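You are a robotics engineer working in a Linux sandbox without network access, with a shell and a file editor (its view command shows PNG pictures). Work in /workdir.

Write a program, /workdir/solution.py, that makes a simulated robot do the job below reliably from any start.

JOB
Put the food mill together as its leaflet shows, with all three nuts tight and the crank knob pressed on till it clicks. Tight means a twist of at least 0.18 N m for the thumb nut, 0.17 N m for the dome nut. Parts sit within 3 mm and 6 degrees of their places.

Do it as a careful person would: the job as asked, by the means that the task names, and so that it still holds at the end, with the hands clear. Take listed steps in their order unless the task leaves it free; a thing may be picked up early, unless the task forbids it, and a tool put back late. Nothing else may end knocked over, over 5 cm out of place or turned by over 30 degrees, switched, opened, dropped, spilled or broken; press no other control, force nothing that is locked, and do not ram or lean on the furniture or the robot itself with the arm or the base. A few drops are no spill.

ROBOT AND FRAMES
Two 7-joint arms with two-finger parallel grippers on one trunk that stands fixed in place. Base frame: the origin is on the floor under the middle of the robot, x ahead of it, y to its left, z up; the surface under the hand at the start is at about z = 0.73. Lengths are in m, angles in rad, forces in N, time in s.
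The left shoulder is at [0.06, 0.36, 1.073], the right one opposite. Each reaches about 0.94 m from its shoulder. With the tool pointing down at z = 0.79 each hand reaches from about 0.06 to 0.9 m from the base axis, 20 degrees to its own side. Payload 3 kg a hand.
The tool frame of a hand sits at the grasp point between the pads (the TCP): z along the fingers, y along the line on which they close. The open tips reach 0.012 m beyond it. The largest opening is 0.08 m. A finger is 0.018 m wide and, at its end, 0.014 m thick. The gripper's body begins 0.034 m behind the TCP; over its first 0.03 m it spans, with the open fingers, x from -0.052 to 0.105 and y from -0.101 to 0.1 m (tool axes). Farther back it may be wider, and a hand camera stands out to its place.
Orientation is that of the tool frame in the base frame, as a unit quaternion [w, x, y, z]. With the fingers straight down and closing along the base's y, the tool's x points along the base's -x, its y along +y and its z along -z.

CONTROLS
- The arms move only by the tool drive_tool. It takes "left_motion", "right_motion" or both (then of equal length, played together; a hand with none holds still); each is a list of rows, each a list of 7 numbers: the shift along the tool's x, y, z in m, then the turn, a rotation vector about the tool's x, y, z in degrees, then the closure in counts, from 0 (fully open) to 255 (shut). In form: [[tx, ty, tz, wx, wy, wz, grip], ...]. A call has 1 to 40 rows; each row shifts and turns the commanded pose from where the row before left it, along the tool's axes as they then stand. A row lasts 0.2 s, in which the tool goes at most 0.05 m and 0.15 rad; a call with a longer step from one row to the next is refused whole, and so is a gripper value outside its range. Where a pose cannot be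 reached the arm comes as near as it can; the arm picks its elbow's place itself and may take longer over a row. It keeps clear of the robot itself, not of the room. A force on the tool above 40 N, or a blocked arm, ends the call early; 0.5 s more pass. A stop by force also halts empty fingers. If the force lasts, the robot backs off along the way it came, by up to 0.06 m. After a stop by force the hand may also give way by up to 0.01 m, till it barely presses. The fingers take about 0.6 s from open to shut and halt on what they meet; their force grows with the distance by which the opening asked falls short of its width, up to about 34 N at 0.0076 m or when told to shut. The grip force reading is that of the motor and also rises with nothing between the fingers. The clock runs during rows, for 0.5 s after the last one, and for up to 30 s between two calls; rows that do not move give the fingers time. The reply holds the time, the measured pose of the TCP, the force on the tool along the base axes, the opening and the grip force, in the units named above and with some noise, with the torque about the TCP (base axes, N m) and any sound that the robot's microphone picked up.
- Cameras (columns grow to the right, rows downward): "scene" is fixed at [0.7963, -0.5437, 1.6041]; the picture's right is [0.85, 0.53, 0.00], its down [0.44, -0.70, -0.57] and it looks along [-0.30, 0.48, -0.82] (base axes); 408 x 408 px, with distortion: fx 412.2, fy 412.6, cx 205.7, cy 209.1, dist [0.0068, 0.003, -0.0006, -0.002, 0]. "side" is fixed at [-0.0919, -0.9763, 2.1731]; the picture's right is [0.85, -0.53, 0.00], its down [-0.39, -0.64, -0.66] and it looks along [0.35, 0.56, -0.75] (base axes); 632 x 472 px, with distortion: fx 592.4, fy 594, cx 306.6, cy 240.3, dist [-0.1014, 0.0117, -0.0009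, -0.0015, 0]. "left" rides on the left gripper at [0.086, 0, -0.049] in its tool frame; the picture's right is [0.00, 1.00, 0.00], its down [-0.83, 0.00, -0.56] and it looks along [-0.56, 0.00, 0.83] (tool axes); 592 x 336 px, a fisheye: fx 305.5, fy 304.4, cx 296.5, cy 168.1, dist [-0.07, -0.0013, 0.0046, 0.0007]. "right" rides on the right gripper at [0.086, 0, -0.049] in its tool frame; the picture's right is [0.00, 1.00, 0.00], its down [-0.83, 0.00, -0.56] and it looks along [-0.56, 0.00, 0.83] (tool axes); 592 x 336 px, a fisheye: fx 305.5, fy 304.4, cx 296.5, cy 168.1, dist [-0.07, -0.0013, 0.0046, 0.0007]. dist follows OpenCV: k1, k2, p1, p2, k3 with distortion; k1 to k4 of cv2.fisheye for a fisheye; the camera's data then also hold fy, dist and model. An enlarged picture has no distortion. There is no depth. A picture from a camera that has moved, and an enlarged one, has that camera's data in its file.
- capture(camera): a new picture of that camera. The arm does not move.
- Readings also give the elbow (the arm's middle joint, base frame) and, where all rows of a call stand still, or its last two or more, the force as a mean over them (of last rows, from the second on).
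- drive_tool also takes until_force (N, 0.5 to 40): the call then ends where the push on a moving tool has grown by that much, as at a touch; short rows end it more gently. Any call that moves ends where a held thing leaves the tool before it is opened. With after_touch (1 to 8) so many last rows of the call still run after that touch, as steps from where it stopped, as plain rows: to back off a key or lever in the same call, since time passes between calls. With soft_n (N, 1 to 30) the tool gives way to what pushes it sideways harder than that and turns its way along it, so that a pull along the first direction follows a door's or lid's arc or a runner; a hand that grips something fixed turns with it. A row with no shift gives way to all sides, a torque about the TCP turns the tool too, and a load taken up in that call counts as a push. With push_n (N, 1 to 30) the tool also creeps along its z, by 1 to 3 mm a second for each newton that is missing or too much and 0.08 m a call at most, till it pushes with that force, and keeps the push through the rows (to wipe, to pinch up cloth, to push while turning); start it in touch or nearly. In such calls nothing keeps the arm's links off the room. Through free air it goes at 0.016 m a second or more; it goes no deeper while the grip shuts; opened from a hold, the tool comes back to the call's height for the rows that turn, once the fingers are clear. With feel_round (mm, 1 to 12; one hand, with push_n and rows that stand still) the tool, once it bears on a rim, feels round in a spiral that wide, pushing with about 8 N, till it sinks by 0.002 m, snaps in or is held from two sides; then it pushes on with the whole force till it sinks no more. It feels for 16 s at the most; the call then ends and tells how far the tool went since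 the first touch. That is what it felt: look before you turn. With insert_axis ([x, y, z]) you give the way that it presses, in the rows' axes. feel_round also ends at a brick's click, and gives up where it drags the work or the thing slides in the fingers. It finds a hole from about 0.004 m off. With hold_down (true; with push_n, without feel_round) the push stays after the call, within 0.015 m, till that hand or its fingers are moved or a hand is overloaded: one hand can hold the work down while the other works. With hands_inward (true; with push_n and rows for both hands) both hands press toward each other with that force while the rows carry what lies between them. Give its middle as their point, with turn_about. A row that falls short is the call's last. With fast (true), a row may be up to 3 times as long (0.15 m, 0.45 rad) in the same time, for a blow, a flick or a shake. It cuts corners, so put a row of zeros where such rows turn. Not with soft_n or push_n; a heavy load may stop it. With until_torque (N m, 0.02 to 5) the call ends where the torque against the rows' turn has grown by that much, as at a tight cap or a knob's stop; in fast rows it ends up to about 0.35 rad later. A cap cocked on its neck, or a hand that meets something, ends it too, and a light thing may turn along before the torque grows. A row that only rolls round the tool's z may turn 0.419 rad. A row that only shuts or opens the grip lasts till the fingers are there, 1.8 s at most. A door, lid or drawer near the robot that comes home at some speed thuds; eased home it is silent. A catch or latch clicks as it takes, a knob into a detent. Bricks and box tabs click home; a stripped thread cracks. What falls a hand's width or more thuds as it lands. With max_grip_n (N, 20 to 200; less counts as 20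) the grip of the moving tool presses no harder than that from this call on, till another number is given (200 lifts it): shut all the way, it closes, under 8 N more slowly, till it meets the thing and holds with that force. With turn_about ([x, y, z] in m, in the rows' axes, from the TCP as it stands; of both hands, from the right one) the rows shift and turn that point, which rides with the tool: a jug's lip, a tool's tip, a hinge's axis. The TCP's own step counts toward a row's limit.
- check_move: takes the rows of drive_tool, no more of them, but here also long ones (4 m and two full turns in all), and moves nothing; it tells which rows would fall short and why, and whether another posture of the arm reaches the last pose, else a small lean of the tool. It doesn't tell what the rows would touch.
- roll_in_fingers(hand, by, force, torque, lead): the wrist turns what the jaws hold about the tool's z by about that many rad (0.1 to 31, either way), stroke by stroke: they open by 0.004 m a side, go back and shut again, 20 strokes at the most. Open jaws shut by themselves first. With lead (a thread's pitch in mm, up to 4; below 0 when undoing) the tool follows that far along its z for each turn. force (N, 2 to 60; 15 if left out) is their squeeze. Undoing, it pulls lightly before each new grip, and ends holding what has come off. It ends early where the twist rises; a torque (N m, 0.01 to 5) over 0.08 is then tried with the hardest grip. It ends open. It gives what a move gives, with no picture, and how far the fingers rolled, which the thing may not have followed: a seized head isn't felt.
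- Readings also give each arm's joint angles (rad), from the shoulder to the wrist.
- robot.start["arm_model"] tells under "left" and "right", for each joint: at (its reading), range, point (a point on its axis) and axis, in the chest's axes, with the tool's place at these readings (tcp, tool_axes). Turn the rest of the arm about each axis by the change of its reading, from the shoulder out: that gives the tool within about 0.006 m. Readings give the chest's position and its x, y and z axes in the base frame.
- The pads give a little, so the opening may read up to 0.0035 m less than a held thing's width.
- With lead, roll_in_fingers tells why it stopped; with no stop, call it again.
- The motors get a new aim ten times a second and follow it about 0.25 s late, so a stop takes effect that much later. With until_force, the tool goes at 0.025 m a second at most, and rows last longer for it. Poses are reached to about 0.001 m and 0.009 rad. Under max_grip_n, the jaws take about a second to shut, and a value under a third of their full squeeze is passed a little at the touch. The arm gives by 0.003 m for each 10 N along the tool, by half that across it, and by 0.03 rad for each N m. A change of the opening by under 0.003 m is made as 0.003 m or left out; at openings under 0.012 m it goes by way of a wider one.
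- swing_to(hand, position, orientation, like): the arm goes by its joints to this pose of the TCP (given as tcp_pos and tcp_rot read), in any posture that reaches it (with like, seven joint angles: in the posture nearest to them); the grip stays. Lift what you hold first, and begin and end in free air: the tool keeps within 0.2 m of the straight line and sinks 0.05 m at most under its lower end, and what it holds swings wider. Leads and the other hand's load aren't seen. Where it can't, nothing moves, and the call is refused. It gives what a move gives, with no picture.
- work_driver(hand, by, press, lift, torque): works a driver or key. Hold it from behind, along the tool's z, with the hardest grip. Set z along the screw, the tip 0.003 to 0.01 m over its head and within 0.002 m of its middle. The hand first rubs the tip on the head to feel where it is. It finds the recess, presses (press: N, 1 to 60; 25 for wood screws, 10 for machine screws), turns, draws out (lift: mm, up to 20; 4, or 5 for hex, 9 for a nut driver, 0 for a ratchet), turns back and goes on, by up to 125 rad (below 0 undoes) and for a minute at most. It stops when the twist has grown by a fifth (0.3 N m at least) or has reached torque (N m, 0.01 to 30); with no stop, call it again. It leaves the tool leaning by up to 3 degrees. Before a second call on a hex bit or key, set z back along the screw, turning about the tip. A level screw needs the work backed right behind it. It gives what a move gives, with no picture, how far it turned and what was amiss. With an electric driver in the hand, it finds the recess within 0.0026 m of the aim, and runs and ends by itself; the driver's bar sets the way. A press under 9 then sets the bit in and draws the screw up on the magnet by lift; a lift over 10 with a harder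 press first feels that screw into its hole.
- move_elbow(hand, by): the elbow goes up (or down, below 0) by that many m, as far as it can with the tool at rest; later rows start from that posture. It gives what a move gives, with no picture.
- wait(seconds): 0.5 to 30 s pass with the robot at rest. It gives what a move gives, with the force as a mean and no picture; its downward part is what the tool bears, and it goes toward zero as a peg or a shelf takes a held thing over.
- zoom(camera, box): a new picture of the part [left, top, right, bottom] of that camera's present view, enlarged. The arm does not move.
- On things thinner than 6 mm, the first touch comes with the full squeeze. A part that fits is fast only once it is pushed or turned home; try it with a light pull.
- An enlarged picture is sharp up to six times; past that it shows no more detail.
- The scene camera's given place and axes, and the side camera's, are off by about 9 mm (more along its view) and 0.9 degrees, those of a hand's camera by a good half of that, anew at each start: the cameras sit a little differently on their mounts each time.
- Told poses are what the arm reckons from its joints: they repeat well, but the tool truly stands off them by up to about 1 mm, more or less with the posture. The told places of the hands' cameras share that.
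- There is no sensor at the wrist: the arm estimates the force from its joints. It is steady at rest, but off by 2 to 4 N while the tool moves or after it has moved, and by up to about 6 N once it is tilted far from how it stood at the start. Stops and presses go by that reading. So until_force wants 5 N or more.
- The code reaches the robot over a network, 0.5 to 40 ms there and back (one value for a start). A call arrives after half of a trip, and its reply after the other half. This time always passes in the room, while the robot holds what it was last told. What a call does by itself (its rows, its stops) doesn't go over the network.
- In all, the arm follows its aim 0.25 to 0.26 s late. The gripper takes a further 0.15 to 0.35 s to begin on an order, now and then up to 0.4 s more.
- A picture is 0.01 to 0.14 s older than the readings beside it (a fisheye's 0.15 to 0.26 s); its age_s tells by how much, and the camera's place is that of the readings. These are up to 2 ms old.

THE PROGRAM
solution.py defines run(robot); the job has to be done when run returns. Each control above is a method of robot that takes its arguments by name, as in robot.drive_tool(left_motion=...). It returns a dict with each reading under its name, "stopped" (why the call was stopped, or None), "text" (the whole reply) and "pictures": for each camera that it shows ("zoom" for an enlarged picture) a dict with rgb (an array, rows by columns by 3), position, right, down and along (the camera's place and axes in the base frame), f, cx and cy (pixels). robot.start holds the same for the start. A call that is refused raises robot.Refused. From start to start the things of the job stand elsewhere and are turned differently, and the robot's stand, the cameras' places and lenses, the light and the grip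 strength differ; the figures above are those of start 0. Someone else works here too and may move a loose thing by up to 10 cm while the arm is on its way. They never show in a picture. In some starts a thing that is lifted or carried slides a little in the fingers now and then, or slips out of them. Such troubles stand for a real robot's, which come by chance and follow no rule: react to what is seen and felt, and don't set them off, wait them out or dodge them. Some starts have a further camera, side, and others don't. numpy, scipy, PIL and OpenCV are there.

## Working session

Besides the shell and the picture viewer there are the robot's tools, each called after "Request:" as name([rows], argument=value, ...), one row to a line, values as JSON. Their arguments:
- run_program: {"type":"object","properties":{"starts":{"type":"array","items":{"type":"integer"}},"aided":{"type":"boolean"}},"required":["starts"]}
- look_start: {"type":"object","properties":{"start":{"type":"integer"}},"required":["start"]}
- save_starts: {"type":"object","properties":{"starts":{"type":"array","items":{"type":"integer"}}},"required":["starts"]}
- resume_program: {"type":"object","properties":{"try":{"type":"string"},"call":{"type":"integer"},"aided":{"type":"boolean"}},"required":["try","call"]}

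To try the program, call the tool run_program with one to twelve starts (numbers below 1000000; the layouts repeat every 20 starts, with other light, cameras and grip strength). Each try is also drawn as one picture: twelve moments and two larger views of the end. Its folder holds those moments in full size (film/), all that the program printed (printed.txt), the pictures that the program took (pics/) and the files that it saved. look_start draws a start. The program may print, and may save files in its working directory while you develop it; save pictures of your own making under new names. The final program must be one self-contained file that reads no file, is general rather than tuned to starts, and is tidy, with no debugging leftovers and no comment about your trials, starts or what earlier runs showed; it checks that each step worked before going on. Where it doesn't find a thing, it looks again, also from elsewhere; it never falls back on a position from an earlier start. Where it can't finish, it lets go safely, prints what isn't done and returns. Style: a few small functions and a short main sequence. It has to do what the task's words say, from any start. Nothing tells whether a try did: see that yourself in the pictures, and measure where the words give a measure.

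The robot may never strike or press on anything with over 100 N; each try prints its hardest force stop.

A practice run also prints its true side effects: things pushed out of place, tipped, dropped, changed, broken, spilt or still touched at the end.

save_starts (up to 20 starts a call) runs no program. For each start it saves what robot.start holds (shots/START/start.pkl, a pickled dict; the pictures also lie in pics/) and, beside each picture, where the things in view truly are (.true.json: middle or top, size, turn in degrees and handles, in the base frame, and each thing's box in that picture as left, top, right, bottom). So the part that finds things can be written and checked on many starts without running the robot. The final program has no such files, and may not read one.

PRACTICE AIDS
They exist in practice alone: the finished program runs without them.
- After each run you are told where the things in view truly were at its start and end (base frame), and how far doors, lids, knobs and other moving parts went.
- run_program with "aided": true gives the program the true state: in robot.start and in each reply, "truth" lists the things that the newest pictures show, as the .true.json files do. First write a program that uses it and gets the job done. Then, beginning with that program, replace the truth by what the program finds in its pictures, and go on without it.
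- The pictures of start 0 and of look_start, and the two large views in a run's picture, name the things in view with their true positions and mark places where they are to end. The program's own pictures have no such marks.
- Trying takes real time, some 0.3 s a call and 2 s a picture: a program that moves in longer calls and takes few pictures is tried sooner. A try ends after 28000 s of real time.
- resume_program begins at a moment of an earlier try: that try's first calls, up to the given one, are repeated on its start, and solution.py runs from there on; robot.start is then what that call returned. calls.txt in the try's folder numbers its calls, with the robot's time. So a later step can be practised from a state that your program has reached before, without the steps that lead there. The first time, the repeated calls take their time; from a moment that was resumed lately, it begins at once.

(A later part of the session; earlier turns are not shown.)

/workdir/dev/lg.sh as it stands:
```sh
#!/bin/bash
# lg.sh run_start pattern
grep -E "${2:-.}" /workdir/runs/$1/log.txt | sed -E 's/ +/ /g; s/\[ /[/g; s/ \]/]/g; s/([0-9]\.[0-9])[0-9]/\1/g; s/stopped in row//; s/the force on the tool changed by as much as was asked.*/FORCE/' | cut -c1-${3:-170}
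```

Request:
run_program(starts=[96,97,99,85,86,87,88,89,90,91])

```text
start 96: the program did not end by itself; ended at 1106 s after 324 calls; force stops 1, the hardest at 40 N; side effects: none; picture: runs/048_start96/film.png
truly, at the start (base frame, m): mill hopper middle [0.617, -0.28, 0.799], turned -91.0 degrees; sieve disc middle [0.675, 0.075, 0.757], turned 90.0 degrees; paddle rotor middle [0.675, -0.075, 0.797], turned -90.0 degrees; cross bar middle [0.575, 0.0, 0.751], turned -90.0 degrees; bearing bush middle [0.511, -0.097, 0.747], turned 50.0 degrees; crank arm middle [0.507, 0.141, 0.76], turned -111.0 degrees; thumb nut middle [0.426, 0.019, 0.747], turned -165.0 degrees; thumb nut middle [0.394, -0.063, 0.737], turned 76.0 degrees; dome nut middle [0.394, 0.116, 0.738], turned -53.0 degrees; crank knob middle [0.51, -0.045, 0.761], turned 90.0 degrees; shaker beaker middle [0.63, 0.22, 0.796], turned -90.0 degrees; wooden tray middle [0.56, -0.555, 0.747], turned -90.0 degrees; tea towel middle [0.538, -0.579, 0.759], its own corners [[0.687, -0.534, 0.737], [0.55, -0.557, 0.737], [0.418, -0.653, 0.748], [0.509, -0.592, 0.788]], 19% lying open; sealing ring middle [0.527, 0.225, 0.75], turned 90.0 degrees; mill parts board middle [0.58, 0.0, 0.744], turned -90.0 degrees; gravy shaker leaflet middle [0.944, 0.22, 0.863], turned -90.0 degrees
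truly, at the end (base frame, m): mill hopper middle [0.616, -0.281, 0.799], turned -91.0 degrees; sieve disc middle [0.652, -0.282, 0.787], turned 86.0 degrees; paddle rotor middle [0.652, -0.281, 0.835], turned -91.0 degrees; cross bar middle [0.652, -0.282, 0.856], turned -91.0 degrees; bearing bush middle [0.652, -0.281, 0.861], turned 26.0 degrees; crank arm middle [0.688, -0.282, 0.88], turned -1.0 degrees; thumb nut middle [0.654, -0.181, 0.866], turned 107.0 degrees; thumb nut middle [0.65, -0.381, 0.866], turned 51.0 degrees; dome nut middle [0.394, 0.116, 0.738], turned -53.0 degrees; crank knob middle [0.51, -0.045, 0.761], turned 90.0 degrees; goat cheese round middle [0.417, 0.589, 0.748], turned 90.0 degrees; goat cheese round middle [0.417, 0.655, 0.748], turned 90.0 degrees; goat cheese round middle [0.417, 0.523, 0.748], turned 90.0 degrees; tomato slice middle [0.417, 0.734, 0.746], turned 140.0 degrees; topping board middle [0.417, 0.715, 0.735], turned -90.0 degrees; food mill leaflet middle [0.955, -0.32, 0.863], turned -80.0 degrees

start 97: the program ran to its end; ended at 2252 s after 715 calls; force stops 1, the hardest at 40 N; side effects: none; picture: runs/048_start97/film.png
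truly, at the start (base frame, m): mill hopper middle [0.444, -0.246, 0.799], turned 95.0 degrees; sieve disc middle [0.525, 0.125, 0.757], turned 90.0 degrees; paddle rotor middle [0.525, -0.025, 0.797], turned -90.0 degrees; cross bar middle [0.425, 0.05, 0.751], turned -90.0 degrees; bearing bush middle [0.358, -0.093, 0.747], turned -10.0 degrees; crank arm middle [0.313, 0.193, 0.755], turned 6.0 degrees; thumb nut middle [0.307, -0.051, 0.747], turned -166.0 degrees; thumb nut middle [0.455, 0.211, 0.737], turned 89.0 degrees; dome nut middle [0.255, 0.116, 0.744], turned -95.0 degrees; crank knob middle [0.362, -0.025, 0.753], turned -1.0 degrees; shaker beaker middle [0.48, 0.27, 0.796], turned -90.0 degrees; food mill leaflet middle [0.765, -0.22, 0.863], turned -93.0 degrees; tea towel middle [0.388, -0.529, 0.759], its own corners [[0.538, -0.484, 0.737], [0.4, -0.507, 0.737], [0.268, -0.603, 0.748], [0.359, -0.542, 0.788]], 19% lying open; wooden tray middle [0.41, -0.505, 0.747], turned -90.0 degrees; mill parts board middle [0.43, 0.05, 0.744], turned -90.0 degrees; gravy shaker leaflet middle [0.794, 0.27, 0.863], turned -90.0 degrees
truly, at the end (base frame, m): mill hopper middle [0.443, -0.246, 0.799], turned 94.0 degrees; sieve disc middle [0.409, -0.249, 0.787], turned 63.0 degrees; paddle rotor middle [0.409, -0.249, 0.835], turned -92.0 degrees; cross bar middle [0.409, -0.248, 0.856], turned -86.0 degrees; bearing bush middle [0.408, -0.249, 0.86], turned 16.0 degrees; crank arm middle [0.374, -0.252, 0.883], turned -176.0 degrees; thumb nut middle [0.415, -0.348, 0.866], turned 93.0 degrees; thumb nut middle [0.4, -0.149, 0.866], turned 20.0 degrees; dome nut middle [0.408, -0.249, 0.887], turned -114.0 degrees; crank knob middle [0.34, -0.254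, 0.898], turned -84.0 degrees; lamb patty middle [0.367, 0.607, 0.747], turned 90.0 degrees; tea towel middle [0.388, -0.529, 0.759], its own corners [[0.538, -0.484, 0.737], [0.4, -0.507, 0.737], [0.268, -0.603, 0.748], [0.359, -0.542, 0.788]], 19% lying open; goat cheese round middle [0.267, 0.639, 0.748], turned 90.0 degrees; goat cheese round middle [0.267, 0.573, 0.748], turned 90.0 degrees; mushroom cap middle [0.37, 0.711, 0.745], turned -170.0 degrees; lamb patty middle [0.45, 0.607, 0.747], turned 160.0 degrees
Trouble: the dome nut is not yet home.
Trouble: the right hand did not get where it was sent.
The food mill is assembled.

start 99: the program ran to its end; ended at 2404 s after 600 calls; force stops 0; side effects: none; picture: runs/048_start99/film.png
truly, at the start (base frame, m): mill hopper middle [0.65, -0.077, 0.799], turned -91.0 degrees; sieve disc middle [0.725, 0.275, 0.757], turned 90.0 degrees; paddle rotor middle [0.725, 0.125, 0.797], turned -90.0 degrees; cross bar middle [0.625, 0.2, 0.751], turned -90.0 degrees; bearing bush middle [0.56, 0.09, 0.747], turned 90.0 degrees; crank arm middle [0.534, 0.295, 0.759], turned 8.0 degrees; thumb nut middle [0.45, 0.116, 0.737], turned 57.0 degrees; thumb nut middle [0.51, 0.122, 0.747], turned 17.0 degrees; dome nut middle [0.626, 0.354, 0.744], turned -145.0 degrees; crank knob middle [0.56, 0.155, 0.761], turned 90.0 degrees; shaker beaker middle [0.68, 0.42, 0.796], turned -90.0 degrees; tea towel middle [0.588, -0.379, 0.759], its own corners [[0.738, -0.333, 0.737], [0.6, -0.357, 0.737], [0.468, -0.453, 0.748], [0.559, -0.392, 0.788]], 19% lying open; wooden tray middle [0.61, -0.355, 0.747], turned -90.0 degrees; sealing ring middle [0.577, 0.425, 0.75], turned 90.0 degrees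; mixing wheel middle [0.492, 0.425, 0.754], turned 90.0 degrees; food mill leaflet middle [0.953, -0.163, 0.863], turned -87.0 degrees
truly, at the end (base frame, m): mill hopper middle [0.651, -0.078, 0.799], turned -90.0 degrees; sieve disc middle [0.684, -0.078, 0.787], turned 63.0 degrees; paddle rotor middle [0.687, -0.078, 0.835], turned -96.0 degrees; cross bar middle [0.687, -0.078, 0.856], turned -90.0 degrees; bearing bush middle [0.688, -0.077, 0.861], turned 53.0 degrees; crank arm middle [0.724, -0.077, 0.881], turned 0.0 degrees; thumb nut middle [0.685, -0.178, 0.866], turned -97.0 degrees; thumb nut middle [0.687, 0.022, 0.866], turned -5.0 degrees; dome nut middle [0.691, -0.077, 0.887], turned 31.0 degrees; crank knob middle [0.759, -0.077, 0.895], turned 60.0 degrees; goat cheese round middle [0.467, 0.723, 0.748], turned 90.0 degrees; spout cap middle [0.492, 0.51, 0.748], turned 90.0 degrees; goat cheese round middle [0.467, 0.789, 0.748], turned 90.0 degrees; shaker lid middle [0.577, 0.518, 0.766], turned 90.0 degrees; mixing wheel middle [0.492, 0.425, 0.754], turned 90.0 degrees; goat cheese round middle [0.467, 0.855, 0.748], turned 90.0 degrees
The food mill is assembled.

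start 85: the program ran to its end; ended at 2208 s after 610 calls; force stops 0; side effects: none; picture: runs/048_start85/film.png
truly, at the start (base frame, m): mill hopper middle [0.666, -0.131, 0.799], turned -89.0 degrees; sieve disc middle [0.725, 0.225, 0.757], turned 90.0 degrees; paddle rotor middle [0.725, 0.075, 0.797], turned -90.0 degrees; cross bar middle [0.625, 0.15, 0.751], turned -90.0 degrees; bearing bush middle [0.56, 0.04, 0.747], turned 90.0 degrees; crank arm middle [0.56, 0.221, 0.763], turned -90.0 degrees; thumb nut middle [0.492, 0.294, 0.747], turned 99.0 degrees; thumb nut middle [0.503, 0.031, 0.747], turned 2.0 degrees; dome nut middle [0.446, 0.21, 0.738], turned -105.0 degrees; crank knob middle [0.56, 0.105, 0.761], turned 90.0 degrees; shaker beaker middle [0.68, 0.37, 0.796], turned -90.0 degrees; mixing wheel middle [0.492, 0.375, 0.754], turned 90.0 degrees; sealing ring middle [0.577, 0.375, 0.75], turned 90.0 degrees; shaker lid middle [0.577, 0.468, 0.766], turned 90.0 degrees; mill parts board middle [0.63, 0.15, 0.744], turned -90.0 degrees; tea towel middle [0.588, -0.429, 0.759], its own corners [[0.737, -0.384, 0.737], [0.6, -0.407, 0.737], [0.468, -0.503, 0.748], [0.559, -0.442, 0.788]], 19% lying open
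truly, at the end (base frame, m): mill hopper middle [0.682, -0.133, 0.799], turned -94.0 degrees; sieve disc middle [0.719, -0.136, 0.787], turned 47.0 degrees; paddle rotor middle [0.719, -0.136, 0.835], turned 81.0 degrees; cross bar middle [0.719, -0.136, 0.856], turned -94.0 degrees; bearing bush middle [0.719, -0.136, 0.86], turned 14.0 degrees; crank arm middle [0.685, -0.13, 0.881], turned 171.0 degrees; thumb nut middle [0.711, -0.235, 0.866], turned 31.0 degrees; thumb nut middle [0.725, -0.036, 0.866], turned -16.0 degrees; dome nut middle [0.719, -0.136, 0.892], turned -12.0 degrees; crank knob middle [0.56, 0.105, 0.761], turned 90.0 degrees; goat cheese round middle [0.467, 0.673, 0.748], turned 90.0 degrees; goat cheese round middle [0.467, 0.739, 0.748], turned 90.0 degrees; spout cap middle [0.492, 0.46, 0.748], turned 90.0 degrees; goat cheese round middle [0.467, 0.805, 0.748], turned 90.0 degrees; lamb patty middle [0.567, 0.707, 0.747], turned 90.0 degrees; shaker lid middle [0.577, 0.468, 0.766], turned 90.0 degrees
Trouble: the nut is no longer between the fingers.
Trouble: the dome nut is not yet home.
Trouble: the dome nut is not yet home.
Trouble: the dome nut is not yet home.
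Trouble: the dome nut is not yet home.
Trouble: the dome nut is not yet home.
Trouble: the dome nut is not yet home.
Giving up: the dome nut could not be fitted. Not fitted: dome nut, crank knob

start 86: the program ran to its end; ended at 2444 s after 713 calls; force stops 0; side effects: none; picture: runs/048_start86/film.png
truly, at the start (base frame, m): mill hopper middle [0.502, -0.14, 0.799], turned -89.0 degrees; sieve disc middle [0.575, 0.225, 0.757], turned 90.0 degrees; paddle rotor middle [0.575, 0.075, 0.797], turned -90.0 degrees; cross bar middle [0.475, 0.15, 0.751], turned -90.0 degrees; bearing bush middle [0.41, 0.04, 0.747], turned 90.0 degrees; crank arm middle [0.426, 0.313, 0.745], turned 178.0 degrees; thumb nut middle [0.343, 0.286, 0.747], turned -109.0 degrees; thumb nut middle [0.301, 0.203, 0.742], turned 87.0 degrees; dome nut middle [0.282, 0.078, 0.738], turned 79.0 degrees; crank knob middle [0.41, 0.105, 0.761], turned 90.0 degrees; shaker beaker middle [0.53, 0.37, 0.796], turned -90.0 degrees; food mill leaflet middle [0.793, -0.154, 0.863], turned -91.0 degrees; gravy shaker leaflet middle [0.844, 0.37, 0.863], turned -90.0 degrees; mill parts board middle [0.48, 0.15, 0.744], turned -90.0 degrees; sealing ring middle [0.427, 0.375, 0.75], turned 90.0 degrees
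truly, at the end (base frame, m): mill hopper middle [0.502, -0.14, 0.799], turned -90.0 degrees; sieve disc middle [0.537, -0.14, 0.787], turned 72.0 degrees; paddle rotor middle [0.538, -0.141, 0.835], turned -96.0 degrees; cross bar middle [0.538, -0.141, 0.856], turned -90.0 degrees; bearing bush middle [0.539, -0.141, 0.861], turned 18.0 degrees; crank arm middle [0.575, -0.141, 0.882], turned 0.0 degrees; thumb nut middle [0.538, -0.04, 0.866], turned 154.0 degrees; thumb nut middle [0.538, -0.24, 0.866], turned 27.0 degrees; dome nut middle [0.541, -0.141, 0.887], turned 163.0 degrees; crank knob middle [0.61, -0.142, 0.896], turned 68.0 degrees; goat cheese round middle [0.317, 0.673, 0.748], turned 90.0 degrees; goat cheese round middle [0.317, 0.739, 0.748], turned 90.0 degrees; lamb patty middle [0.417, 0.707, 0.747], turned 90.0 degrees; shaker lid middle [0.427, 0.468, 0.766], turned 90.0 degrees; spout cap middle [0.342, 0.46, 0.748], turned 90.0 degrees; goat cheese round middle [0.317, 0.805, 0.748], turned 90.0 degrees
Trouble: the thumb nut has been moved.
The food mill is assembled.

start 87: the program ran to its end; ended at 1983 s after 548 calls; force stops 0; side effects: none; picture: runs/048_start87/film.png
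truly, at the start (base frame, m): mill hopper middle [0.468, -0.178, 0.799], turned -90.0 degrees; sieve disc middle [0.575, 0.175, 0.757], turned 90.0 degrees; paddle rotor middle [0.575, 0.025, 0.797], turned -90.0 degrees; cross bar middle [0.475, 0.1, 0.751], turned -90.0 degrees; bearing bush middle [0.41, -0.01, 0.747], turned 90.0 degrees; crank arm middle [0.408, 0.24, 0.757], turned -54.0 degrees; thumb nut middle [0.339, 0.214, 0.747], turned 80.0 degrees; thumb nut middle [0.367, 0.139, 0.747], turned 81.0 degrees; dome nut middle [0.318, 0.001, 0.748], turned -152.0 degrees; crank knob middle [0.41, 0.055, 0.761], turned 90.0 degrees; shaker beaker middle [0.53, 0.32, 0.796], turned -90.0 degrees; gravy shaker leaflet middle [0.844, 0.32, 0.863], turned -90.0 degrees; tea towel middle [0.438, -0.479, 0.759], its own corners [[0.587, -0.434, 0.737], [0.45, -0.457, 0.737], [0.318, -0.553, 0.748], [0.409, -0.492, 0.788]], 19% lying open; wooden tray middle [0.46, -0.455, 0.747], turned -90.0 degrees; food mill leaflet middle [0.805, -0.126, 0.863], turned -95.0 degrees; mill parts board middle [0.48, 0.1, 0.744], turned -90.0 degrees
truly, at the end (base frame, m): mill hopper middle [0.467, -0.179, 0.799], turned -90.0 degrees; sieve disc middle [0.501, -0.18, 0.787], turned 56.0 degrees; paddle rotor middle [0.503, -0.18, 0.835], turned -85.0 degrees; cross bar middle [0.503, -0.179, 0.856], turned -90.0 degrees; bearing bush middle [0.504, -0.18, 0.861], turned 86.0 degrees; crank arm middle [0.539, -0.173, 0.882], turned 11.0 degrees; thumb nut middle [0.502, -0.079, 0.866], turned 16.0 degrees; thumb nut middle [0.503, -0.279, 0.866], turned -14.0 degrees; dome nut middle [0.506, -0.179, 0.887], turned 113.0 degrees; crank knob middle [0.573, -0.166,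 0.896], turned 69.0 degrees; goat cheese round middle [0.317, 0.623, 0.748], turned 90.0 degrees; goat cheese round middle [0.317, 0.689, 0.748], turned 90.0 degrees; lamb patty middle [0.417, 0.657, 0.747], turned 90.0 degrees; goat cheese round middle [0.317, 0.755, 0.748], turned 90.0 degrees; tea towel middle [0.438, -0.479, 0.759], its own corners [[0.587, -0.434, 0.737], [0.45, -0.457, 0.737], [0.318, -0.553, 0.748], [0.409, -0.492, 0.788]], 19% lying open; lamb patty middle [0.5, 0.657, 0.747], turned 160.0 degrees
The food mill is assembled.

start 88: the program ran to its end; ended at 2481 s after 664 calls; force stops 0; side effects: none; picture: runs/048_start88/film.png
truly, at the start (base frame, m): mill hopper middle [0.575, -0.243, 0.799], turned -90.0 degrees; sieve disc middle [0.656, 0.141, 0.757], turned 96.0 degrees; paddle rotor middle [0.67, -0.009, 0.797], turned -84.0 degrees; cross bar middle [0.564, 0.056, 0.751], turned -84.0 degrees; bearing bush middle [0.51, -0.06, 0.747], turned 96.0 degrees; crank arm middle [0.5, 0.147, 0.763], turned 122.0 degrees; thumb nut middle [0.395, -0.033, 0.742], turned -88.0 degrees; thumb nut middle [0.412, 0.093, 0.747], turned 15.0 degrees; dome nut middle [0.431, 0.179, 0.748], turned -67.0 degrees; crank knob middle [0.503, 0.005, 0.761], turned 96.0 degrees; shaker beaker middle [0.63, 0.27, 0.796], turned -90.0 degrees; mill parts board middle [0.569, 0.057, 0.744], turned -84.0 degrees; sealing ring middle [0.527, 0.275, 0.75], turned 90.0 degrees
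truly, at the end (base frame, m): mill hopper middle [0.577, -0.244, 0.799], turned -92.0 degrees; sieve disc middle [0.611, -0.244, 0.787], turned 82.0 degrees; paddle rotor middle [0.613, -0.244, 0.835], turned -96.0 degrees; cross bar middle [0.613, -0.244, 0.856], turned -91.0 degrees; bearing bush middle [0.614, -0.244, 0.861], turned -19.0 degrees; crank arm middle [0.65, -0.243, 0.882], turned 0.0 degrees; thumb nut middle [0.61, -0.345, 0.866], turned 63.0 degrees; thumb nut middle [0.615, -0.145, 0.866], turned 19.0 degrees; dome nut middle [0.616, -0.243, 0.887], turned 150.0 degrees; crank knob middle [0.685, -0.243, 0.896], turned 63.0 degrees; goat cheese round middle [0.417, 0.639, 0.748], turned 90.0 degrees; goat cheese round middle [0.417, 0.573, 0.748], turned 90.0 degrees; goat cheese round middle [0.417, 0.705, 0.748], turned 90.0 degrees; lamb patty middle [0.517, 0.607, 0.747], turned 90.0 degrees; tomato slice middle [0.417, 0.784, 0.746], turned 140.0 degrees; topping board middle [0.417, 0.765, 0.735], turned -90.0 degrees
The crank is wedged on its square.
The food mill is assembled.

start 89: the program ran to its end; ended at 2240 s after 637 calls; force stops 0; side effects: none; picture: runs/048_start89/film.png
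truly, at the start (base frame, m): mill hopper middle [0.609, -0.174, 0.799], turned -83.0 degrees; sieve disc middle [0.719, 0.201, 0.757], turned 91.0 degrees; paddle rotor middle [0.722, 0.051, 0.797], turned -89.0 degrees; cross bar middle [0.621, 0.124, 0.751], turned -89.0 degrees; bearing bush middle [0.558, 0.012, 0.747], turned 91.0 degrees; crank arm middle [0.579, 0.293, 0.745], turned 7.0 degrees; thumb nut middle [0.508, 0.038, 0.747], turned 30.0 degrees; thumb nut middle [0.453, 0.051, 0.74], turned 21.0 degrees; dome nut middle [0.549, 0.12, 0.748], turned -170.0 degrees; crank knob middle [0.558, 0.068, 0.753], turned 42.0 degrees; shaker beaker middle [0.68, 0.32, 0.796], turned -90.0 degrees; tea towel middle [0.588, -0.479, 0.759], its own corners [[0.738, -0.433, 0.737], [0.6, -0.457, 0.737], [0.468, -0.553, 0.748], [0.559, -0.492, 0.788]], 19% lying open; wooden tray middle [0.61, -0.455, 0.747], turned -90.0 degrees; mill parts board middle [0.626, 0.124, 0.744], turned -89.0 degrees; sealing ring middle [0.568, 0.348, 0.75], turned 91.0 degrees; mixing wheel middle [0.483, 0.346, 0.754], turned 91.0 degrees
truly, at the end (base frame, m): mill hopper middle [0.609, -0.174, 0.799], turned -83.0 degrees; sieve disc middle [0.643, -0.17, 0.787], turned 72.0 degrees; paddle rotor middle [0.645, -0.169, 0.835], turned -82.0 degrees; cross bar middle [0.645, -0.17, 0.856], turned -83.0 degrees; bearing bush middle [0.646, -0.169, 0.861], turned 25.0 degrees; crank arm middle [0.681, -0.161, 0.882], turned 13.0 degrees; thumb nut middle [0.632, -0.07, 0.866], turned -5.0 degrees; thumb nut middle [0.657, -0.268, 0.866], turned 14.0 degrees; dome nut middle [0.648, -0.169, 0.887], turned 41.0 degrees; crank knob middle [0.715, -0.153, 0.896], turned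 57.0 degrees; goat cheese round middle [0.467, 0.623, 0.748], turned 90.0 degrees; goat cheese round middle [0.467, 0.689, 0.748], turned 90.0 degrees; goat cheese round middle [0.467, 0.755, 0.748], turned 90.0 degrees; spout cap middle [0.482, 0.431, 0.748], turned 91.0 degrees; lamb patty middle [0.567, 0.657, 0.747], turned 90.0 degrees; tomato slice middle [0.467, 0.834, 0.746], turned 140.0 degrees
The food mill is assembled.

start 90: the program ran to its end; ended at 2187 s after 651 calls; force stops 0; side effects: none; picture: runs/048_start90/film.png
truly, at the start (base frame, m): mill hopper middle [0.477, -0.231, 0.799], turned -90.0 degrees; sieve disc middle [0.575, 0.125, 0.757], turned 90.0 degrees; paddle rotor middle [0.561, 0.002, 0.791], turned -170.0 degrees; cross bar middle [0.475, 0.05, 0.751], turned -90.0 degrees; bearing bush middle [0.421, -0.087, 0.747], turned 101.0 degrees; crank arm middle [0.389, 0.071, 0.758], turned 133.0 degrees; thumb nut middle [0.294, 0.172, 0.737], turned -133.0 degrees; thumb nut middle [0.433, 0.204, 0.742], turned 1.0 degrees; dome nut middle [0.28, 0.086, 0.738], turned 26.0 degrees; crank knob middle [0.427, -0.017, 0.753], turned -55.0 degrees; shaker beaker middle [0.53, 0.27, 0.796], turned -90.0 degrees; sealing ring middle [0.427, 0.275, 0.75], turned 90.0 degrees; mill parts board middle [0.48, 0.05, 0.744], turned -90.0 degrees; shaker lid middle [0.427, 0.368, 0.766], turned 90.0 degrees; food mill leaflet middle [0.777, -0.271, 0.863], turned -95.0 degrees; mixing wheel middle [0.342, 0.275, 0.754], turned 90.0 degrees
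truly, at the end (base frame, m): mill hopper middle [0.475, -0.226, 0.799], turned -88.0 degrees; sieve disc middle [0.509, -0.226, 0.787], turned 84.0 degrees; paddle rotor middle [0.511, -0.225, 0.835], turned 84.0 degrees; cross bar middle [0.51, -0.226, 0.856], turned -88.0 degrees; bearing bush middle [0.511, -0.225, 0.861], turned 56.0 degrees; crank arm middle [0.546, -0.226, 0.882], turned -1.0 degrees; thumb nut middle [0.508, -0.125, 0.866], turned 76.0 degrees; thumb nut middle [0.514, -0.325, 0.866], turned -61.0 degrees; dome nut middle [0.513, -0.226, 0.887], turned -136.0 degrees; crank knob middle [0.581, -0.226, 0.897], turned 22.0 degrees; goat cheese round middle [0.317, 0.639, 0.748], turned 90.0 degrees; goat cheese round middle [0.317, 0.573, 0.748], turned 90.0 degrees; goat cheese round middle [0.317, 0.705, 0.748], turned 90.0 degrees; lamb patty middle [0.417, 0.607, 0.747], turned 90.0 degrees; tea towel middle [0.438, -0.529, 0.759], its own corners [[0.588, -0.483, 0.737], [0.45, -0.507, 0.737], [0.318, -0.603, 0.748], [0.409, -0.542, 0.788]], 19% lying open; mushroom cap middle [0.42, 0.711, 0.745], turned -170.0 degrees
The food mill is assembled.

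start 91: the program ran to its end; ended at 2645 s after 801 calls; force stops 0; side effects: none; picture: runs/048_start91/film.png
truly, at the start (base frame, m): mill hopper middle [0.467, -0.148, 0.799], turned -92.0 degrees; sieve disc middle [0.525, 0.225, 0.757], turned 90.0 degrees; paddle rotor middle [0.525, 0.075, 0.797], turned -90.0 degrees; cross bar middle [0.425, 0.15, 0.751], turned -90.0 degrees; bearing bush middle [0.364, -0.004, 0.741], turned 121.0 degrees; crank arm middle [0.336, 0.153, 0.755], turned -6.0 degrees; thumb nut middle [0.284, 0.31, 0.742], turned 7.0 degrees; thumb nut middle [0.295, 0.208, 0.747], turned -79.0 degrees; dome nut middle [0.252, 0.135, 0.743], turned -93.0 degrees; crank knob middle [0.36, 0.105, 0.761], turned 90.0 degrees; shaker beaker middle [0.48, 0.37, 0.796], turned -90.0 degrees; food mill leaflet middle [0.777, -0.077, 0.863], turned -88.0 degrees; sealing ring middle [0.377, 0.375, 0.75], turned 90.0 degrees; mill parts board middle [0.43, 0.15, 0.744], turned -90.0 degrees; shaker lid middle [0.377, 0.468, 0.766], turned 90.0 degrees; mixing wheel middle [0.292, 0.375, 0.754], turned 90.0 degrees
truly, at the end (base frame, m): mill hopper middle [0.466, -0.15, 0.799], turned -91.0 degrees; sieve disc middle [0.501, -0.15, 0.787], turned 70.0 degrees; paddle rotor middle [0.502, -0.15, 0.835], turned -88.0 degrees; cross bar middle [0.502, -0.15, 0.856], turned -91.0 degrees; bearing bush middle [0.503, -0.15, 0.861], turned -55.0 degrees; crank arm middle [0.538, -0.145, 0.882], turned 8.0 degrees; thumb nut middle [0.5, -0.251, 0.866], turned 143.0 degrees; thumb nut middle [0.504, -0.051, 0.866], turned -110.0 degrees; dome nut middle [0.505, -0.15, 0.887], turned -100.0 degrees; crank knob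 middle [0.572, -0.14, 0.897], turned 70.0 degrees; goat cheese round middle [0.267, 0.673, 0.748], turned 90.0 degrees; lamb patty middle [0.367, 0.707, 0.747], turned 90.0 degrees; shaker lid middle [0.377, 0.468, 0.766], turned 90.0 degrees; goat cheese round middle [0.267, 0.739, 0.748], turned 90.0 degrees; lamb patty middle [0.45, 0.707, 0.747], turned 160.0 degrees; spout cap middle [0.292, 0.46, 0.748], turned 90.0 degrees
Trouble: the thumb nut has been moved.
Trouble: the thumb nut has slipped out of the fingers.
Trouble: the crank arm has slipped out of the fingers.
The food mill is assembled.
```

```bash
cd /workdir; dev/lg.sh 048_start96 "." 220 | tail -14; tail -5 runs/048_start96/calls.txt; cat runs/048_start96/printed.txt | tail; ls runs/048_start96 | grep -v "^n0"; echo; dev/lg.sh 048_start85 "." 200 | sed -n '/measure crank arm/,$p' | grep -v "stopped.*FORCE" | cut -c1-170 | head -70
```

```text
[1006] measure thumb nut [650.3 -381.2 865.9]/[-1.2 -0.8 -0.8] 0.8 [-0.4 0.3 -0.3] [-0.4 0.3 -0.3]/[-1.2 -0.8 -0.] #50
[1015] mill [652.0 -281.5 729.7]/[-0. -0. -0.8] 0.8 #51
[1015] measure paddle rotor [652.3 -281.4 830.6]/[-0.1 0.1 88.3] 0.8 [0.4 -0.0 -1.1] [0.4 -0.0 -1.1]/[0. 0.1 -0.9] #52
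[1015] sightings crank arm [(0.8, 507, 141, 753), (0.5, 829, -172, 739), (0.4, 639, -147, 741), (0.4, 677, -148, 741)]
[1048] inspect crank arm [507.1 141.1 754.0]/[-4.4 -6. -111.2] 0.9 tilt 6.3 [506.8 141.3 753.4]/[-4.9 -6.6 -111.] #53
[1048] plan fit right 7.1 2.9 0 21 (68.6 [-6.3 0.1 0.]) 0
[1048] planned 54 7.1
[1069] pregrasp crank arm [506.8 141.1 754.1]/[-4.4 -6.2 -111.2] 0.9 [-0.3 -0.0 0.1] [-0.1 0. -0.2] #55
[1074] at grasp [-0.2 -0. 0.6]/[-0.1 -0.1 -0.]
[1079] in hand crank arm [507.0 140.9 783.0]/[-4.2 -6.5 -111.3] 0.9 [-0.1 0.0 0.2]/[0.4 0.1 0.1] 20.2 #56
[1085] in hand crank arm [685.1 -281.7 917.1]/[-0.6 -0. -1.8] 0.8 [0.0 -0.2 0.1]/[-0.2 -0.1 0.1] 20.2 #57
[1085] hover [652.1 -281.2 729.1]/[-0. -0. -0.7] 0.8 [0.0 0.3 -0.6]/[0. -0. 0.1] #58
[1092] stopped right [658.5 -281.1 881.]/[179.6 -1.8 0.2]  15 (right hand): FORCE
[1092] down 0 [0.3 0.7 0.7]/[0. -0.2 0.3]
320 1102.2 s zoom
321 1102.3 s check_move
322 1106.4 s drive_tool
323 1106.4 s zoom
324 1106.5 s zoom
calls.txt
film
film.png
log.txt
pics
plan004.pkl
plan012.pkl
plan020.pkl
plan028.pkl
plan036.pkl
plan044.pkl
plan054.pkl
printed.txt
ring001.pkl
solution.py

[1158] measure crank arm [737.3 -129.2 875.5]/[0.5 6.3 1.] 0.8 [1.1 0.4 1.5] [0.9 0.8 -2.1]/[0.5 6.5 0.8] #60
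[1174] mill [702.3 -130.2 729.9]/[-0. 0. 0.4] 0.8 #61
[1174] measure paddle rotor [703.5 -130.3 831.6]/[0.2 0.4 90.1] 0.7 [-0.3 -0.6 -0.2] [-0.3 -0.6 -0.2]/[0.4 0.2 -0.3] #62
[1174] sightings dome nut [(0.8, 446, 211, 738)]
[1189] inspect dome nut [446.3 210.3 737.2]/[-2.5 2. 104.] 0.8 tilt 2.7 [445.9 210.8 738.4]/[-0.8 2.1 -18.4] #63
[1189] plan fit right 5.1 5.0 0 24.5 (14.0 [-2.6 -0.6 0.]) 0
[1189] planned 64 5.5
[1206] pregrasp dome nut [446.2 210.3 737.1]/[-3. 1.3 89.7] 0.8 [-0.1 0.0 -0.0] [-1.8 -0.1 1.9] #65
[1212] at grasp [0.7 1.1 -1.4]/[-0.1 -0. -0.2]
[1216] in hand dome nut [445.5 210.4 766.3]/[-1.5 -0.9 104.1] 0.9 [1.3 0.8 -1.1]/[-2.2 -1.4 -0.] 23.9 #66
[1222] in hand dome nut [703.5 -129.2 916.5]/[0.3 0.2 120.1] 0.9 [-0.3 -0.0 0.1]/[-0.1 -0.1 0.] 23.9 #67
[1222] hover [701.2 -130.2 729.5]/[0. 0. 0.3] 0.8 [-1.0 0.0 -0.4]/[0. 0. -0.1] #68
[1226] down 0 [-0.0 -0.4 6.0]/[0.2 0.1 -0.]
[1248] stop -37.3 -37.3 [0.5 -0.6 -0.6]/[0.4 0. -0.1]
[1276] rolled 0.3 0.2 [2.3 1.1 -0.1] the arm has no room for the strokes
[1314] rolled 0.4 0.2 [1.5 0.0 3.4] the arm has no room for the strokes
[1334] rolled 0.0 0.2 [2.0 1.1 3.4] the arm has no room for the strokes
[1362] rolled 0.0 0.2 [2.4 -0.0 3.0] the arm has no room for the strokes
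[1409] rolled 0.9 0.2 [2.3 0.6 4.9] None
[1449] rolled 0.4 0.2 [3.4 -0.0 5.6] the arm has no room for the strokes
[1488] rolled 0.9 0.2 [4.6 0.1 2.9] None
[1519] rolled 0.4 0.2 [2.5 1.0 3.4] the arm has no room for the strokes
[1546] rolled 0.0 0.2 [2.9 2.0 2.8] the arm has no room for the strokes
[1582] rolled 0.3 0.2 [2.2 0.4 2.6] the arm has no room for the strokes
[1610] rolled 0.4 0.2 [3.3 0.1 2.9] the arm has no room for the strokes
[1630] rolled 0.0 0.2 [2.0 0.7 1.7] the arm has no room for the strokes
[1711] rolled 0.8 0.2 [-0.3 -0.6 21.9] the grip shut on nothing
[1714] TROUBLE the nut is no longer between the fingers
[1730] parked right [0.01, -0.77, -0.61, 2.59, -0.45, 1.24, -0.36]
[1741] parked left [-0.08, -0.63, -0.63, 2.54, -0.36, 1.29, -0.49]
[1750] mill [702.4 -130.1 729.9]/[-0. -0. 0.3] 0.7 #69
[1750] measure paddle rotor [702.4 -130.9 832.1]/[-0.1 -2.7 71.8] 0.6 [-1.0 0.6 0.1] [-1.0 0.6 0.1]/[-1.9 -1.7 -18.5] #70
[1750] measure dome nut [701.0 -129.5 892.8]/[2. -2.3 -18.1] 0.7 [-0.0 3.0 6.2] [-0.0 3.0 6.2]/[0.3 -0.4 0.] #71
[1783] stop -17.3 -37.3 [-0.5 -1.3 -17.0]/[0.3 -0.2 0.3]
[1799] parked left [-0.03, -0.61, -0.66, 2.55, -0.38, 1.27, -0.49]
[1812] mill [704.0 -130.6 729.8]/[-0. 0. 0.2] 0.7 #72
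[1812] measure dome nut [704.9 -130.5 891.9]/[2.2 -1.8 -18.3] 0.7 [2.3 3.2 5.2] [2.3 3.2 5.2]/[0.5 0.2 -0.] #73
[1812] TROUBLE the dome nut is not yet home
[1819] parked right [0.04, -0.79, -0.65, 2.57, -0.43, 1.28, -0.37]
[1828] mill [703.9 -130.3 729.9]/[-0. -0. 0.2] 0.7 #74
[1828] measure paddle rotor [705.0 -131.7 831.5]/[0.7 -1.4 74.7] 0.6 [-1.5 -0.5 -0.3] [-1.5 -0.5 -0.3]/[-0.5 -1.4 -15.5] #75
[1828] measure dome nut [705. -130.4 892.3]/[1.7 -0.6 -15.3] 0.7 [-0.1 2.7 6.2] [-0.1 2.7 6.2]/[0.3 -0.1 0.] #76
[1860] stop -17.2 -37.2 [2.2 -0.2 -9.8]/[0.1 0.2 0.]
[1877] parked left [-0.08, -0.63, -0.61, 2.54, -0.33, 1.21, -0.41]
[1889] mill [706.9 -130.6 729.9]/[-0. 0. -0.1] 0.7 #77
[1889] measure dome nut [707.5 -130.6 892.0]/[1.7 -1.8 -15.6] 0.7 [-0.5 2.6 5.9] [-0.5 2.6 5.9]/[0.5 -1.2 0.] #78
[1889] TROUBLE the dome nut is not yet home
[1897] parked right [0.02, -0.77, -0.63, 2.57, -0.43, 1.28, -0.36]
[1906] mill [706.8 -130.6 729.9]/[-0. -0. -0.1] 0.7 #79
[1906] measure paddle rotor [707.6 -131.3 831.5]/[-0.3 -0.3 76.] 0.6 [-0.9 -0.2 -0.3] [-0.9 -0.2 -0.3]/[-0.5 0. -13.9] #80
[1906] measure dome nut [707.5 -130.8 892.4]/[1.5 -1.1 -14.] 0.7 [0.2 0.4 6.4] [0.2 0.4 6.4]/[1.6 -0.5 -0.] #81
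[1937] stop -17.1 -37.1 [-0.4 -0.8 -17.4]/[-0. -0.3 -0.]
[1955] parked left [-0.08, -0.65, -0.61, 2.54, -0.36, 1.29, -0.47]
[1967] mill [706.7 -130.7 729.9]/[-0. 0. -0.1] 0.7 #82
[1967] measure dome nut [707.9 -130.7 891.9]/[1.5 -1.3 -14.] 0.7 [0.7 0.8 5.9] [0.7 0.8 5.9]/[1.6 -0.6 0.] #83
[1967] TROUBLE the dome nut is not yet home
[1975] parked right [0.02, -0.79, -0.65, 2.59, -0.43, 1.24, -0.31]
[1984] mill [706.5 -130.7 729.9]/[-0. -0. -0.1] 0.8 #84
[1984] measure paddle rotor [707.6 -132.4 831.7]/[1.1 -2.3 77.1] 0.6 [-1.8 -0.5 -0.1] [-1.8 -0.5 -0.1]/[-0.8 -2.2 -12.8] #85
[1984] measure dome nut [707.9 -130.9 892.4]/[1.5 -0.9 -12.9] 0.7 [0.4 3.9 6.0] [0.4 3.9 6.0]/[-0.7 -0.2 0.] #86
[2015] stop -17.2 -37.2 [0.2 -0.8 -13.3]/[0. 0.3 0.]
[2032] parked left [-0.01, -0.69, -0.67, 2.5, -0.31, 1.24, -0.49]
[2044] mill [711.8 -131.5 729.9]/[-0. 0. -0.4] 0.8 #87
[2044] measure dome nut [712.8 -131.3 892.1]/[1.6 -1.2 -13.2] 0.7 [0.0 4.2 5.7] [0.0 4.2 5.7]/[-0.6 -0.5 -0.] #88
[2044] TROUBLE the dome nut is not yet home
[2052] parked right [0.02, -0.75, -0.63, 2.55, -0.41, 1.28, -0.39]
[2061] mill [711.8 -131.5 729.8]/[-0. 0. -0.4] 0.7 #89
[2061] measure paddle rotor [713.1 -132.6 831.2]/[0.4 -1.1 79.8] 0.6 [-1.2 -0.7 -0.6] [-1.2 -0.7 -0.6]/[-0.4 -1. -9.8] #90
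[2061] measure dome nut [712.9 -131.4 892.1]/[1.7 -1.3 -10.2] 0.7 [-0. 2.1 6.3] [-0. 2.1 6.3]/[0.8 -0.8 0.] #91
[2092] stop -17.0 -37.0 [2.0 -0.8 -13.2]/[-0.2 -0.1 -0.]
```

```bash
cd /workdir; free -m; dmesg 2>/dev/null | tail -5; cat /sys/fs/cgroup/memory.events /sys/fs/cgroup/memory.max /sys/fs/cgroup/memory.peak 2>/dev/null; ps aux --sort=-rss | head -5 | cut -c1-200; dev/lg.sh 048_start96 "stopped" 250 | grep -v FORCE; grep -n -i "force" runs/048_start96/calls.txt | head -3; echo; dev/lg.sh 048_start97 "." 330 | sed -n '/in hand dome/,$p' | grep -v "stopped.*FORCE" | grep -vE "rolled 0.9 0.2 .* None|parked" | cut -c1-330 | head -40; for f in runs/0*_start{5,25,45,65}/log.txt; do echo $f $(grep -c "no room" $f) $(grep -c rolled $f) $(grep "\] stop " $f | cut -c1-40); done; grep -l "no room" runs/*/log.txt
```

```text
               total        used        free      shared  buff/cache   available
Mem:            3984         344        3113          13         761        3639
Swap:              0           0           0
USER       PID %CPU %MEM    VSZ   RSS TTY      STAT START   TIME COMMAND
root         1  0.3  0.3  65216 13112 ?        S<Ll Jan01   2:36 /process_api --firecracker-init --addr 0.0.0.0:2024 --max-ws-buffer-size 32768 --block-local-connections --log-vsock-port 5002 --contro
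agent     8178  0.0  0.1   7112  4236 ?        R    06:07   0:00 ps aux --sort=-rss
agent     8180  0.0  0.0   7696  3348 ?        S    06:07   0:00 cut -c1-200
[419] stopped right [652.5 -280.7 871.3]/[21.3 -178.2 0.2]  1 (right hand): the force on the tool passed its limit at 40 N (the reading

[1280] in hand dome nut [253.6 115.0 772.8]/[-50.6 1.7 171.9] 0.8 [1.4 -0.0 -0.2]/[1.4 -1.7 0.6] 23.2 #70
[1293] laid [560.3 40.6 749.0]/[2.5 -0.3 -135.] [0.2 0.6 0.1] (60.0 [-20.7 12. 0.])
[1306] inspect dome nut [560.8 41.7 747.3]/[-0.6 2.4 29.1] 0.8 tilt 2.4 [560.3 40.6 749.0]/[2.5 -0.3 -135.] #71
[1306] plan fit right 7.0 6.9 0 24.5 (29.0 [-1.2 2.1 0.]) 0
[1306] planned 72 7.4
[1325] pregrasp dome nut [560.7 41.5 747.4]/[-0.6 1.2 32.3] 0.9 [-0.0 -0.1 0.1] [-1.1 -0.5 1.5] #73
[1331] at grasp [-0.3 -0.0 0.0]/[-0.1 0.1 0.]
[1335] in hand dome nut [560.7 41.3 777.8]/[-0.2 -1.1 29.1] 0.9 [0.5 -0.0 -0.6]/[0.5 -3.5 -0.] 23.6 #74
[1340] in hand dome nut [408.0 -249.6 914.2]/[0.1 -0.2 32.9] 0.9 [0.0 -0.0 -0.1]/[-0.6 0.8 -0.] 23.6 #75
[1340] hover [408.0 -248.8 729.5]/[-0. 0. -175.8] 0.8 [0.5 0.2 -0.2]/[-0. -0. -0.] #76
[1344] down 0 [0.0 -0.3 8.1]/[-0. 0.1 0.1]
[1348] down 1 [-0.0 0.7 5.8]/[-0.1 -0. -0.3]
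[1369] stop -60.2 -60.2 [0.3 -0.0 -18.5]/[0.3 -0.1 0.1]
[1396] mill [408.5 -248.8 729.8]/[-0. -0. -175.7] 0.7 #77
[1396] measure dome nut [408.2 -248.1 892.3]/[1.3 -2.7 -177.2] 0.7 [-0.6 -0.5 6.1] [-0.6 -0.5 6.1]/[1.6 -0.2 -0.] #78
[1396] TROUBLE the dome nut is not yet home
[1412] mill [408.7 -248.6 729.7]/[-0. -0. -175.8] 0.8 #79
[1412] measure paddle rotor [407.9 -249.8 831.4]/[0.3 -0.3 -87.] 0.6 [1.0 -1.0 -0.3] [1.0 -1.0 -0.3]/[0.4 -0. -1.3] #80
[1412] measure dome nut [408.2 -248.0 892.8]/[-2.2 -1.5 -177.] 0.7 [-0.8 -1.7 6.9] [-0.8 -1.7 6.9]/[0.9 -1.8 -0.] #81
[1443] stop -40.1 -60.1 [-0.9 0.3 -0.9]/[-0.3 0.3 -0.]
[1942] rolled 0.1 0.2 [0.3 -0.6 0.5] the twist at the wrist rose to the torque asked for
[1950] rolled 0.8 0.5 [-0.4 0.1 0.0] None
[1959] rolled 0.8 0.5 [-0.3 -2.7 -0.0] None
[1970] rolled 0.8 0.5 [-1.5 -2.1 -0.1] None
[1979] rolled 0.8 0.5 [-0.6 -1.2 -0.4] None
[2012] mill [408.8 -248.7 729.8]/[-0. -0. -175.8] 0.8 #82
[2012] measure crank arm [375.5 -252.0 878.8]/[1.8 0.9 -176.5] 0.6 [-0.7 -0.0 2.0] [-0.7 0.3 1.5]/[-0.6 0.8 0.6] #83
[2012] measure paddle rotor [408.5 -249.6 831.2]/[0.2 -0.5 -92.7] 0.7 [0.6 -0.5 -0.6] [0.6 -0.5 -0.6]/[0.4 -0.2 -6.9] #84
[2012] twist 6.2
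[2032] mill [408.5 -248.6 729.8]/[-0. -0. -175.8] 0.8 #85
[2032] measure dome nut [408.6 -249.4 886.9]/[-1.2 -0.8 177.4] 0.8 [-0.8 0.0 1.1] [-0.8 0.0 1.1]/[-0.7 0.3 -0.] #86
[2041] mill [408.6 -248.6 729.8]/[-0. 0. -175.7] 0.8 #87
[2041] measure crank arm [375.6 -251.8 878.4]/[1.7 0.5 -176.6] 0.8 [-0.6 0.5 1.8] [-0.8 3.9 1.4]/[-0.5 0.7 6.] #88
[2041] sightings crank knob [(0.8, 363, -25, 751), (0.3, 208, 129, 738), (0.3, 779, -8, 770), (0.3, 216, -160, 746)]
[2069] inspect crank knob [362.5 -25.1 752.2]/[78.5 53.8 -88.5] 0.9 tilt 83.1 [362.5 -24.7 750.9]/[71.6 63.7 -100.] #89
[2069] plan lay right 67.7 8.0 60 28 (68.8 [21.6 -8.3 0.]) 0
[2069] planned 90 6.0
[2085] stopped right [352.1 -54.9 805.7]/[-90.2 131.4 18.7]  22 (right hand): the force on the tool passed its limit at 40 N (the readin
[2085] TROUBLE the right hand did not get where it was sent
[2103] mill [408.7 -248.6 729.8]/[-0. -0. -175.7] 0.8 #91
runs/023_start5/log.txt 0 0
runs/0*_start25/log.txt
runs/0*_start45/log.txt
runs/026_start65/log.txt 0 0
runs/048_start85/log.txt
runs/048_start88/log.txt
runs/048_start89/log.txtgrep: runs/0*_start25/log.txt: No such file or directory
grep: runs/0*_start25/log.txt: No such file or directory
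grep: runs/0*_start25/log.txt: No such file or directory
grep: runs/0*_start45/log.txt: No such file or directory
grep: runs/0*_start45/log.txt: No such file or directory
grep: runs/0*_start45/log.txt: No such file or directory
```

View /workdir/runs/048_start85/film.png

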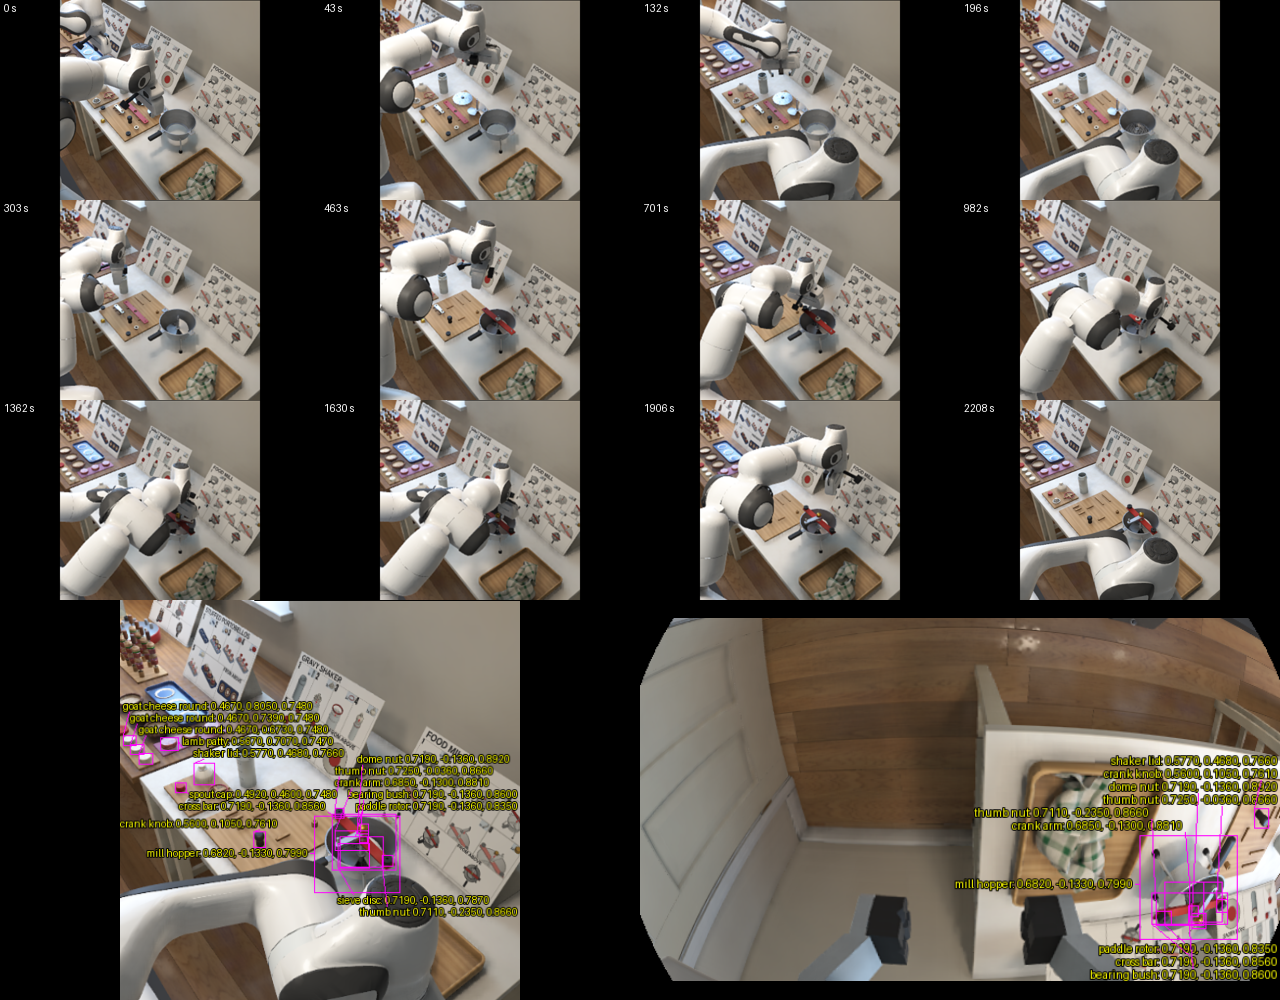

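```bash
cd /workdir; for s in 88 89; do dev/lg.sh 048_start$s "\] stop |no room|twist|parked right" 140 | sed -n '/\] stop /,$p' | head -14; echo; done; dev/lg.sh 048_start96 "." 200 | grep -B7 -A4 "passed its limit" | cut -c1-200; grep -n "roll_in" runs/048_start85/calls.txt | sed -n '20,23p'; grep -n -B8 "1276" runs/048_start85/calls.txt; ls runs/048_start85/plan*
```

```text
[1298] stop -47.7 -47.7 [-1. 0.0 -0.2]/[0.1 -0. -0.2]
[1338] rolled 0.0 0.2 [3.7 -0.8 3.0] the arm has no room for the strokes
[1901] rolled 0.8 0.2 [-0.3 -0.5 -0.4] the twist at the wrist rose to the torque asked for
[1984] parked right [-0.28, -0.67, -0.48, 2.52, -0.27, 1.26, -0.56]
[1989] twist 7.0
[2030] stop -47.7 -47.7 [-0.7 -0.1 -0.4]/[-0.2 0.1 -0.2]
[2273] rolled 0.3 0.2 [-0.3 -1.7 -0.8] the twist at the wrist rose to the torque asked for
[2365] parked right [-0.23, -0.67, -0.47, 2.59, -0.27, 1.28, -0.54]
[2370] twist 6.5
[2481] parked right [-0.25, -0.64, -0.42, 2.51, -0.28, 1.26, -0.58]

[1381] stop -42.2 -42.2 [-0.0 -0.5 0.1]/[0.2 -0. -0.1]
[1412] rolled 0.2 0.2 [6.0 2.2 2.5] the arm has no room for the strokes
[1993] rolled 0.7 0.2 [-2.0 -1.9 -0.6] the twist at the wrist rose to the torque asked for
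[2071] twist 6.6
[2240] parked right [-0.23, -0.68, -0.44, 2.56, -0.2, 1.14, -0.59]

[362] planned 28 10.7
[395] pregrasp bearing bush [510.9 -97.0 746.4]/[-1.6 -1.1 -105.1] 0.9 [-0.1 0.0 -0.2] [0.0 0.0 -0.2] #29
[401] at grasp [0.2 0.1 0.5]/[0.1 0.1 0.1]
[405] in hand bearing bush [510.9 -97.3 776.7]/[-0.9 -0.1 -96.4] 0.9 [0.1 0.1 -0.2]/[0.5 1.2 -0.] 24.0 #30
[410] in hand bearing bush [653.9 -282.1 912.8]/[2.3 -0.1 -120.8] 0.9 [-0.3 -0.1 0.7]/[-0.3 -1.8 -0.] 24.0 #31
[410] hover [652.9 -280.9 729.3]/[-0. 0. -1.] 0.9 [0.1 0.3 -0.4]/[-0. 0. -0.1] #32
[418] down 0 [-0.3 -0.4 -0.6]/[-0. -0.2 -0.5]
[419] stopped right [652.5 -280.7 871.3]/[21.3 -178.2 0.2]  1 (right hand): the force on the tool passed its limit at 40 N (the reading
[429] mill [652.2 -281.1 729.8]/[-0. -0. -1.] 0.8 #33
[429] measure bearing bush [652.8 -280.9 859.4]/[0.2 -0.3 -1.] 0.9 [0.5 0.2 -0.3] [0.5 0.2 -0.3]/[0.2 -0.3 0.] #34
[429] sightings thumb nut [(0.9, 426, 18, 746), (0.9, 394, -63, 736), (0.4, 510, -46, 772), (0.3, 219, -197, 737)]
[459] inspect thumb nut [426.1 18.8 746.5]/[-1.3 1. 102.7] 0.8 tilt 1.4 [426.1 18.4 745.7]/[-2.5 1.5 104.1] #35
298:298 1043.2 s roll_in_fingers
391:391 1276.3 s roll_in_fingers
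393:393 1314.2 s roll_in_fingers
395:395 1334.3 s roll_in_fingers
383-383 1224.5 s drive_tool
384-384 1226.5 s drive_tool
385-385 1227.4 s drive_tool
386-386 1232.1 s drive_tool
387-387 1233.2 s drive_tool
388-388 1237.3 s drive_tool
389-389 1241.5 s drive_tool
390-390 1248.3 s drive_tool
391:391 1276.3 s roll_in_fingers
runs/048_start85/plan004.pkl
runs/048_start85/plan012.pkl
runs/048_start85/plan020.pkl
runs/048_start85/plan028.pkl
runs/048_start85/plan036.pkl
runs/048_start85/plan044.pkl
runs/048_start85/plan054.pkl
runs/048_start85/plan064.pkl
```

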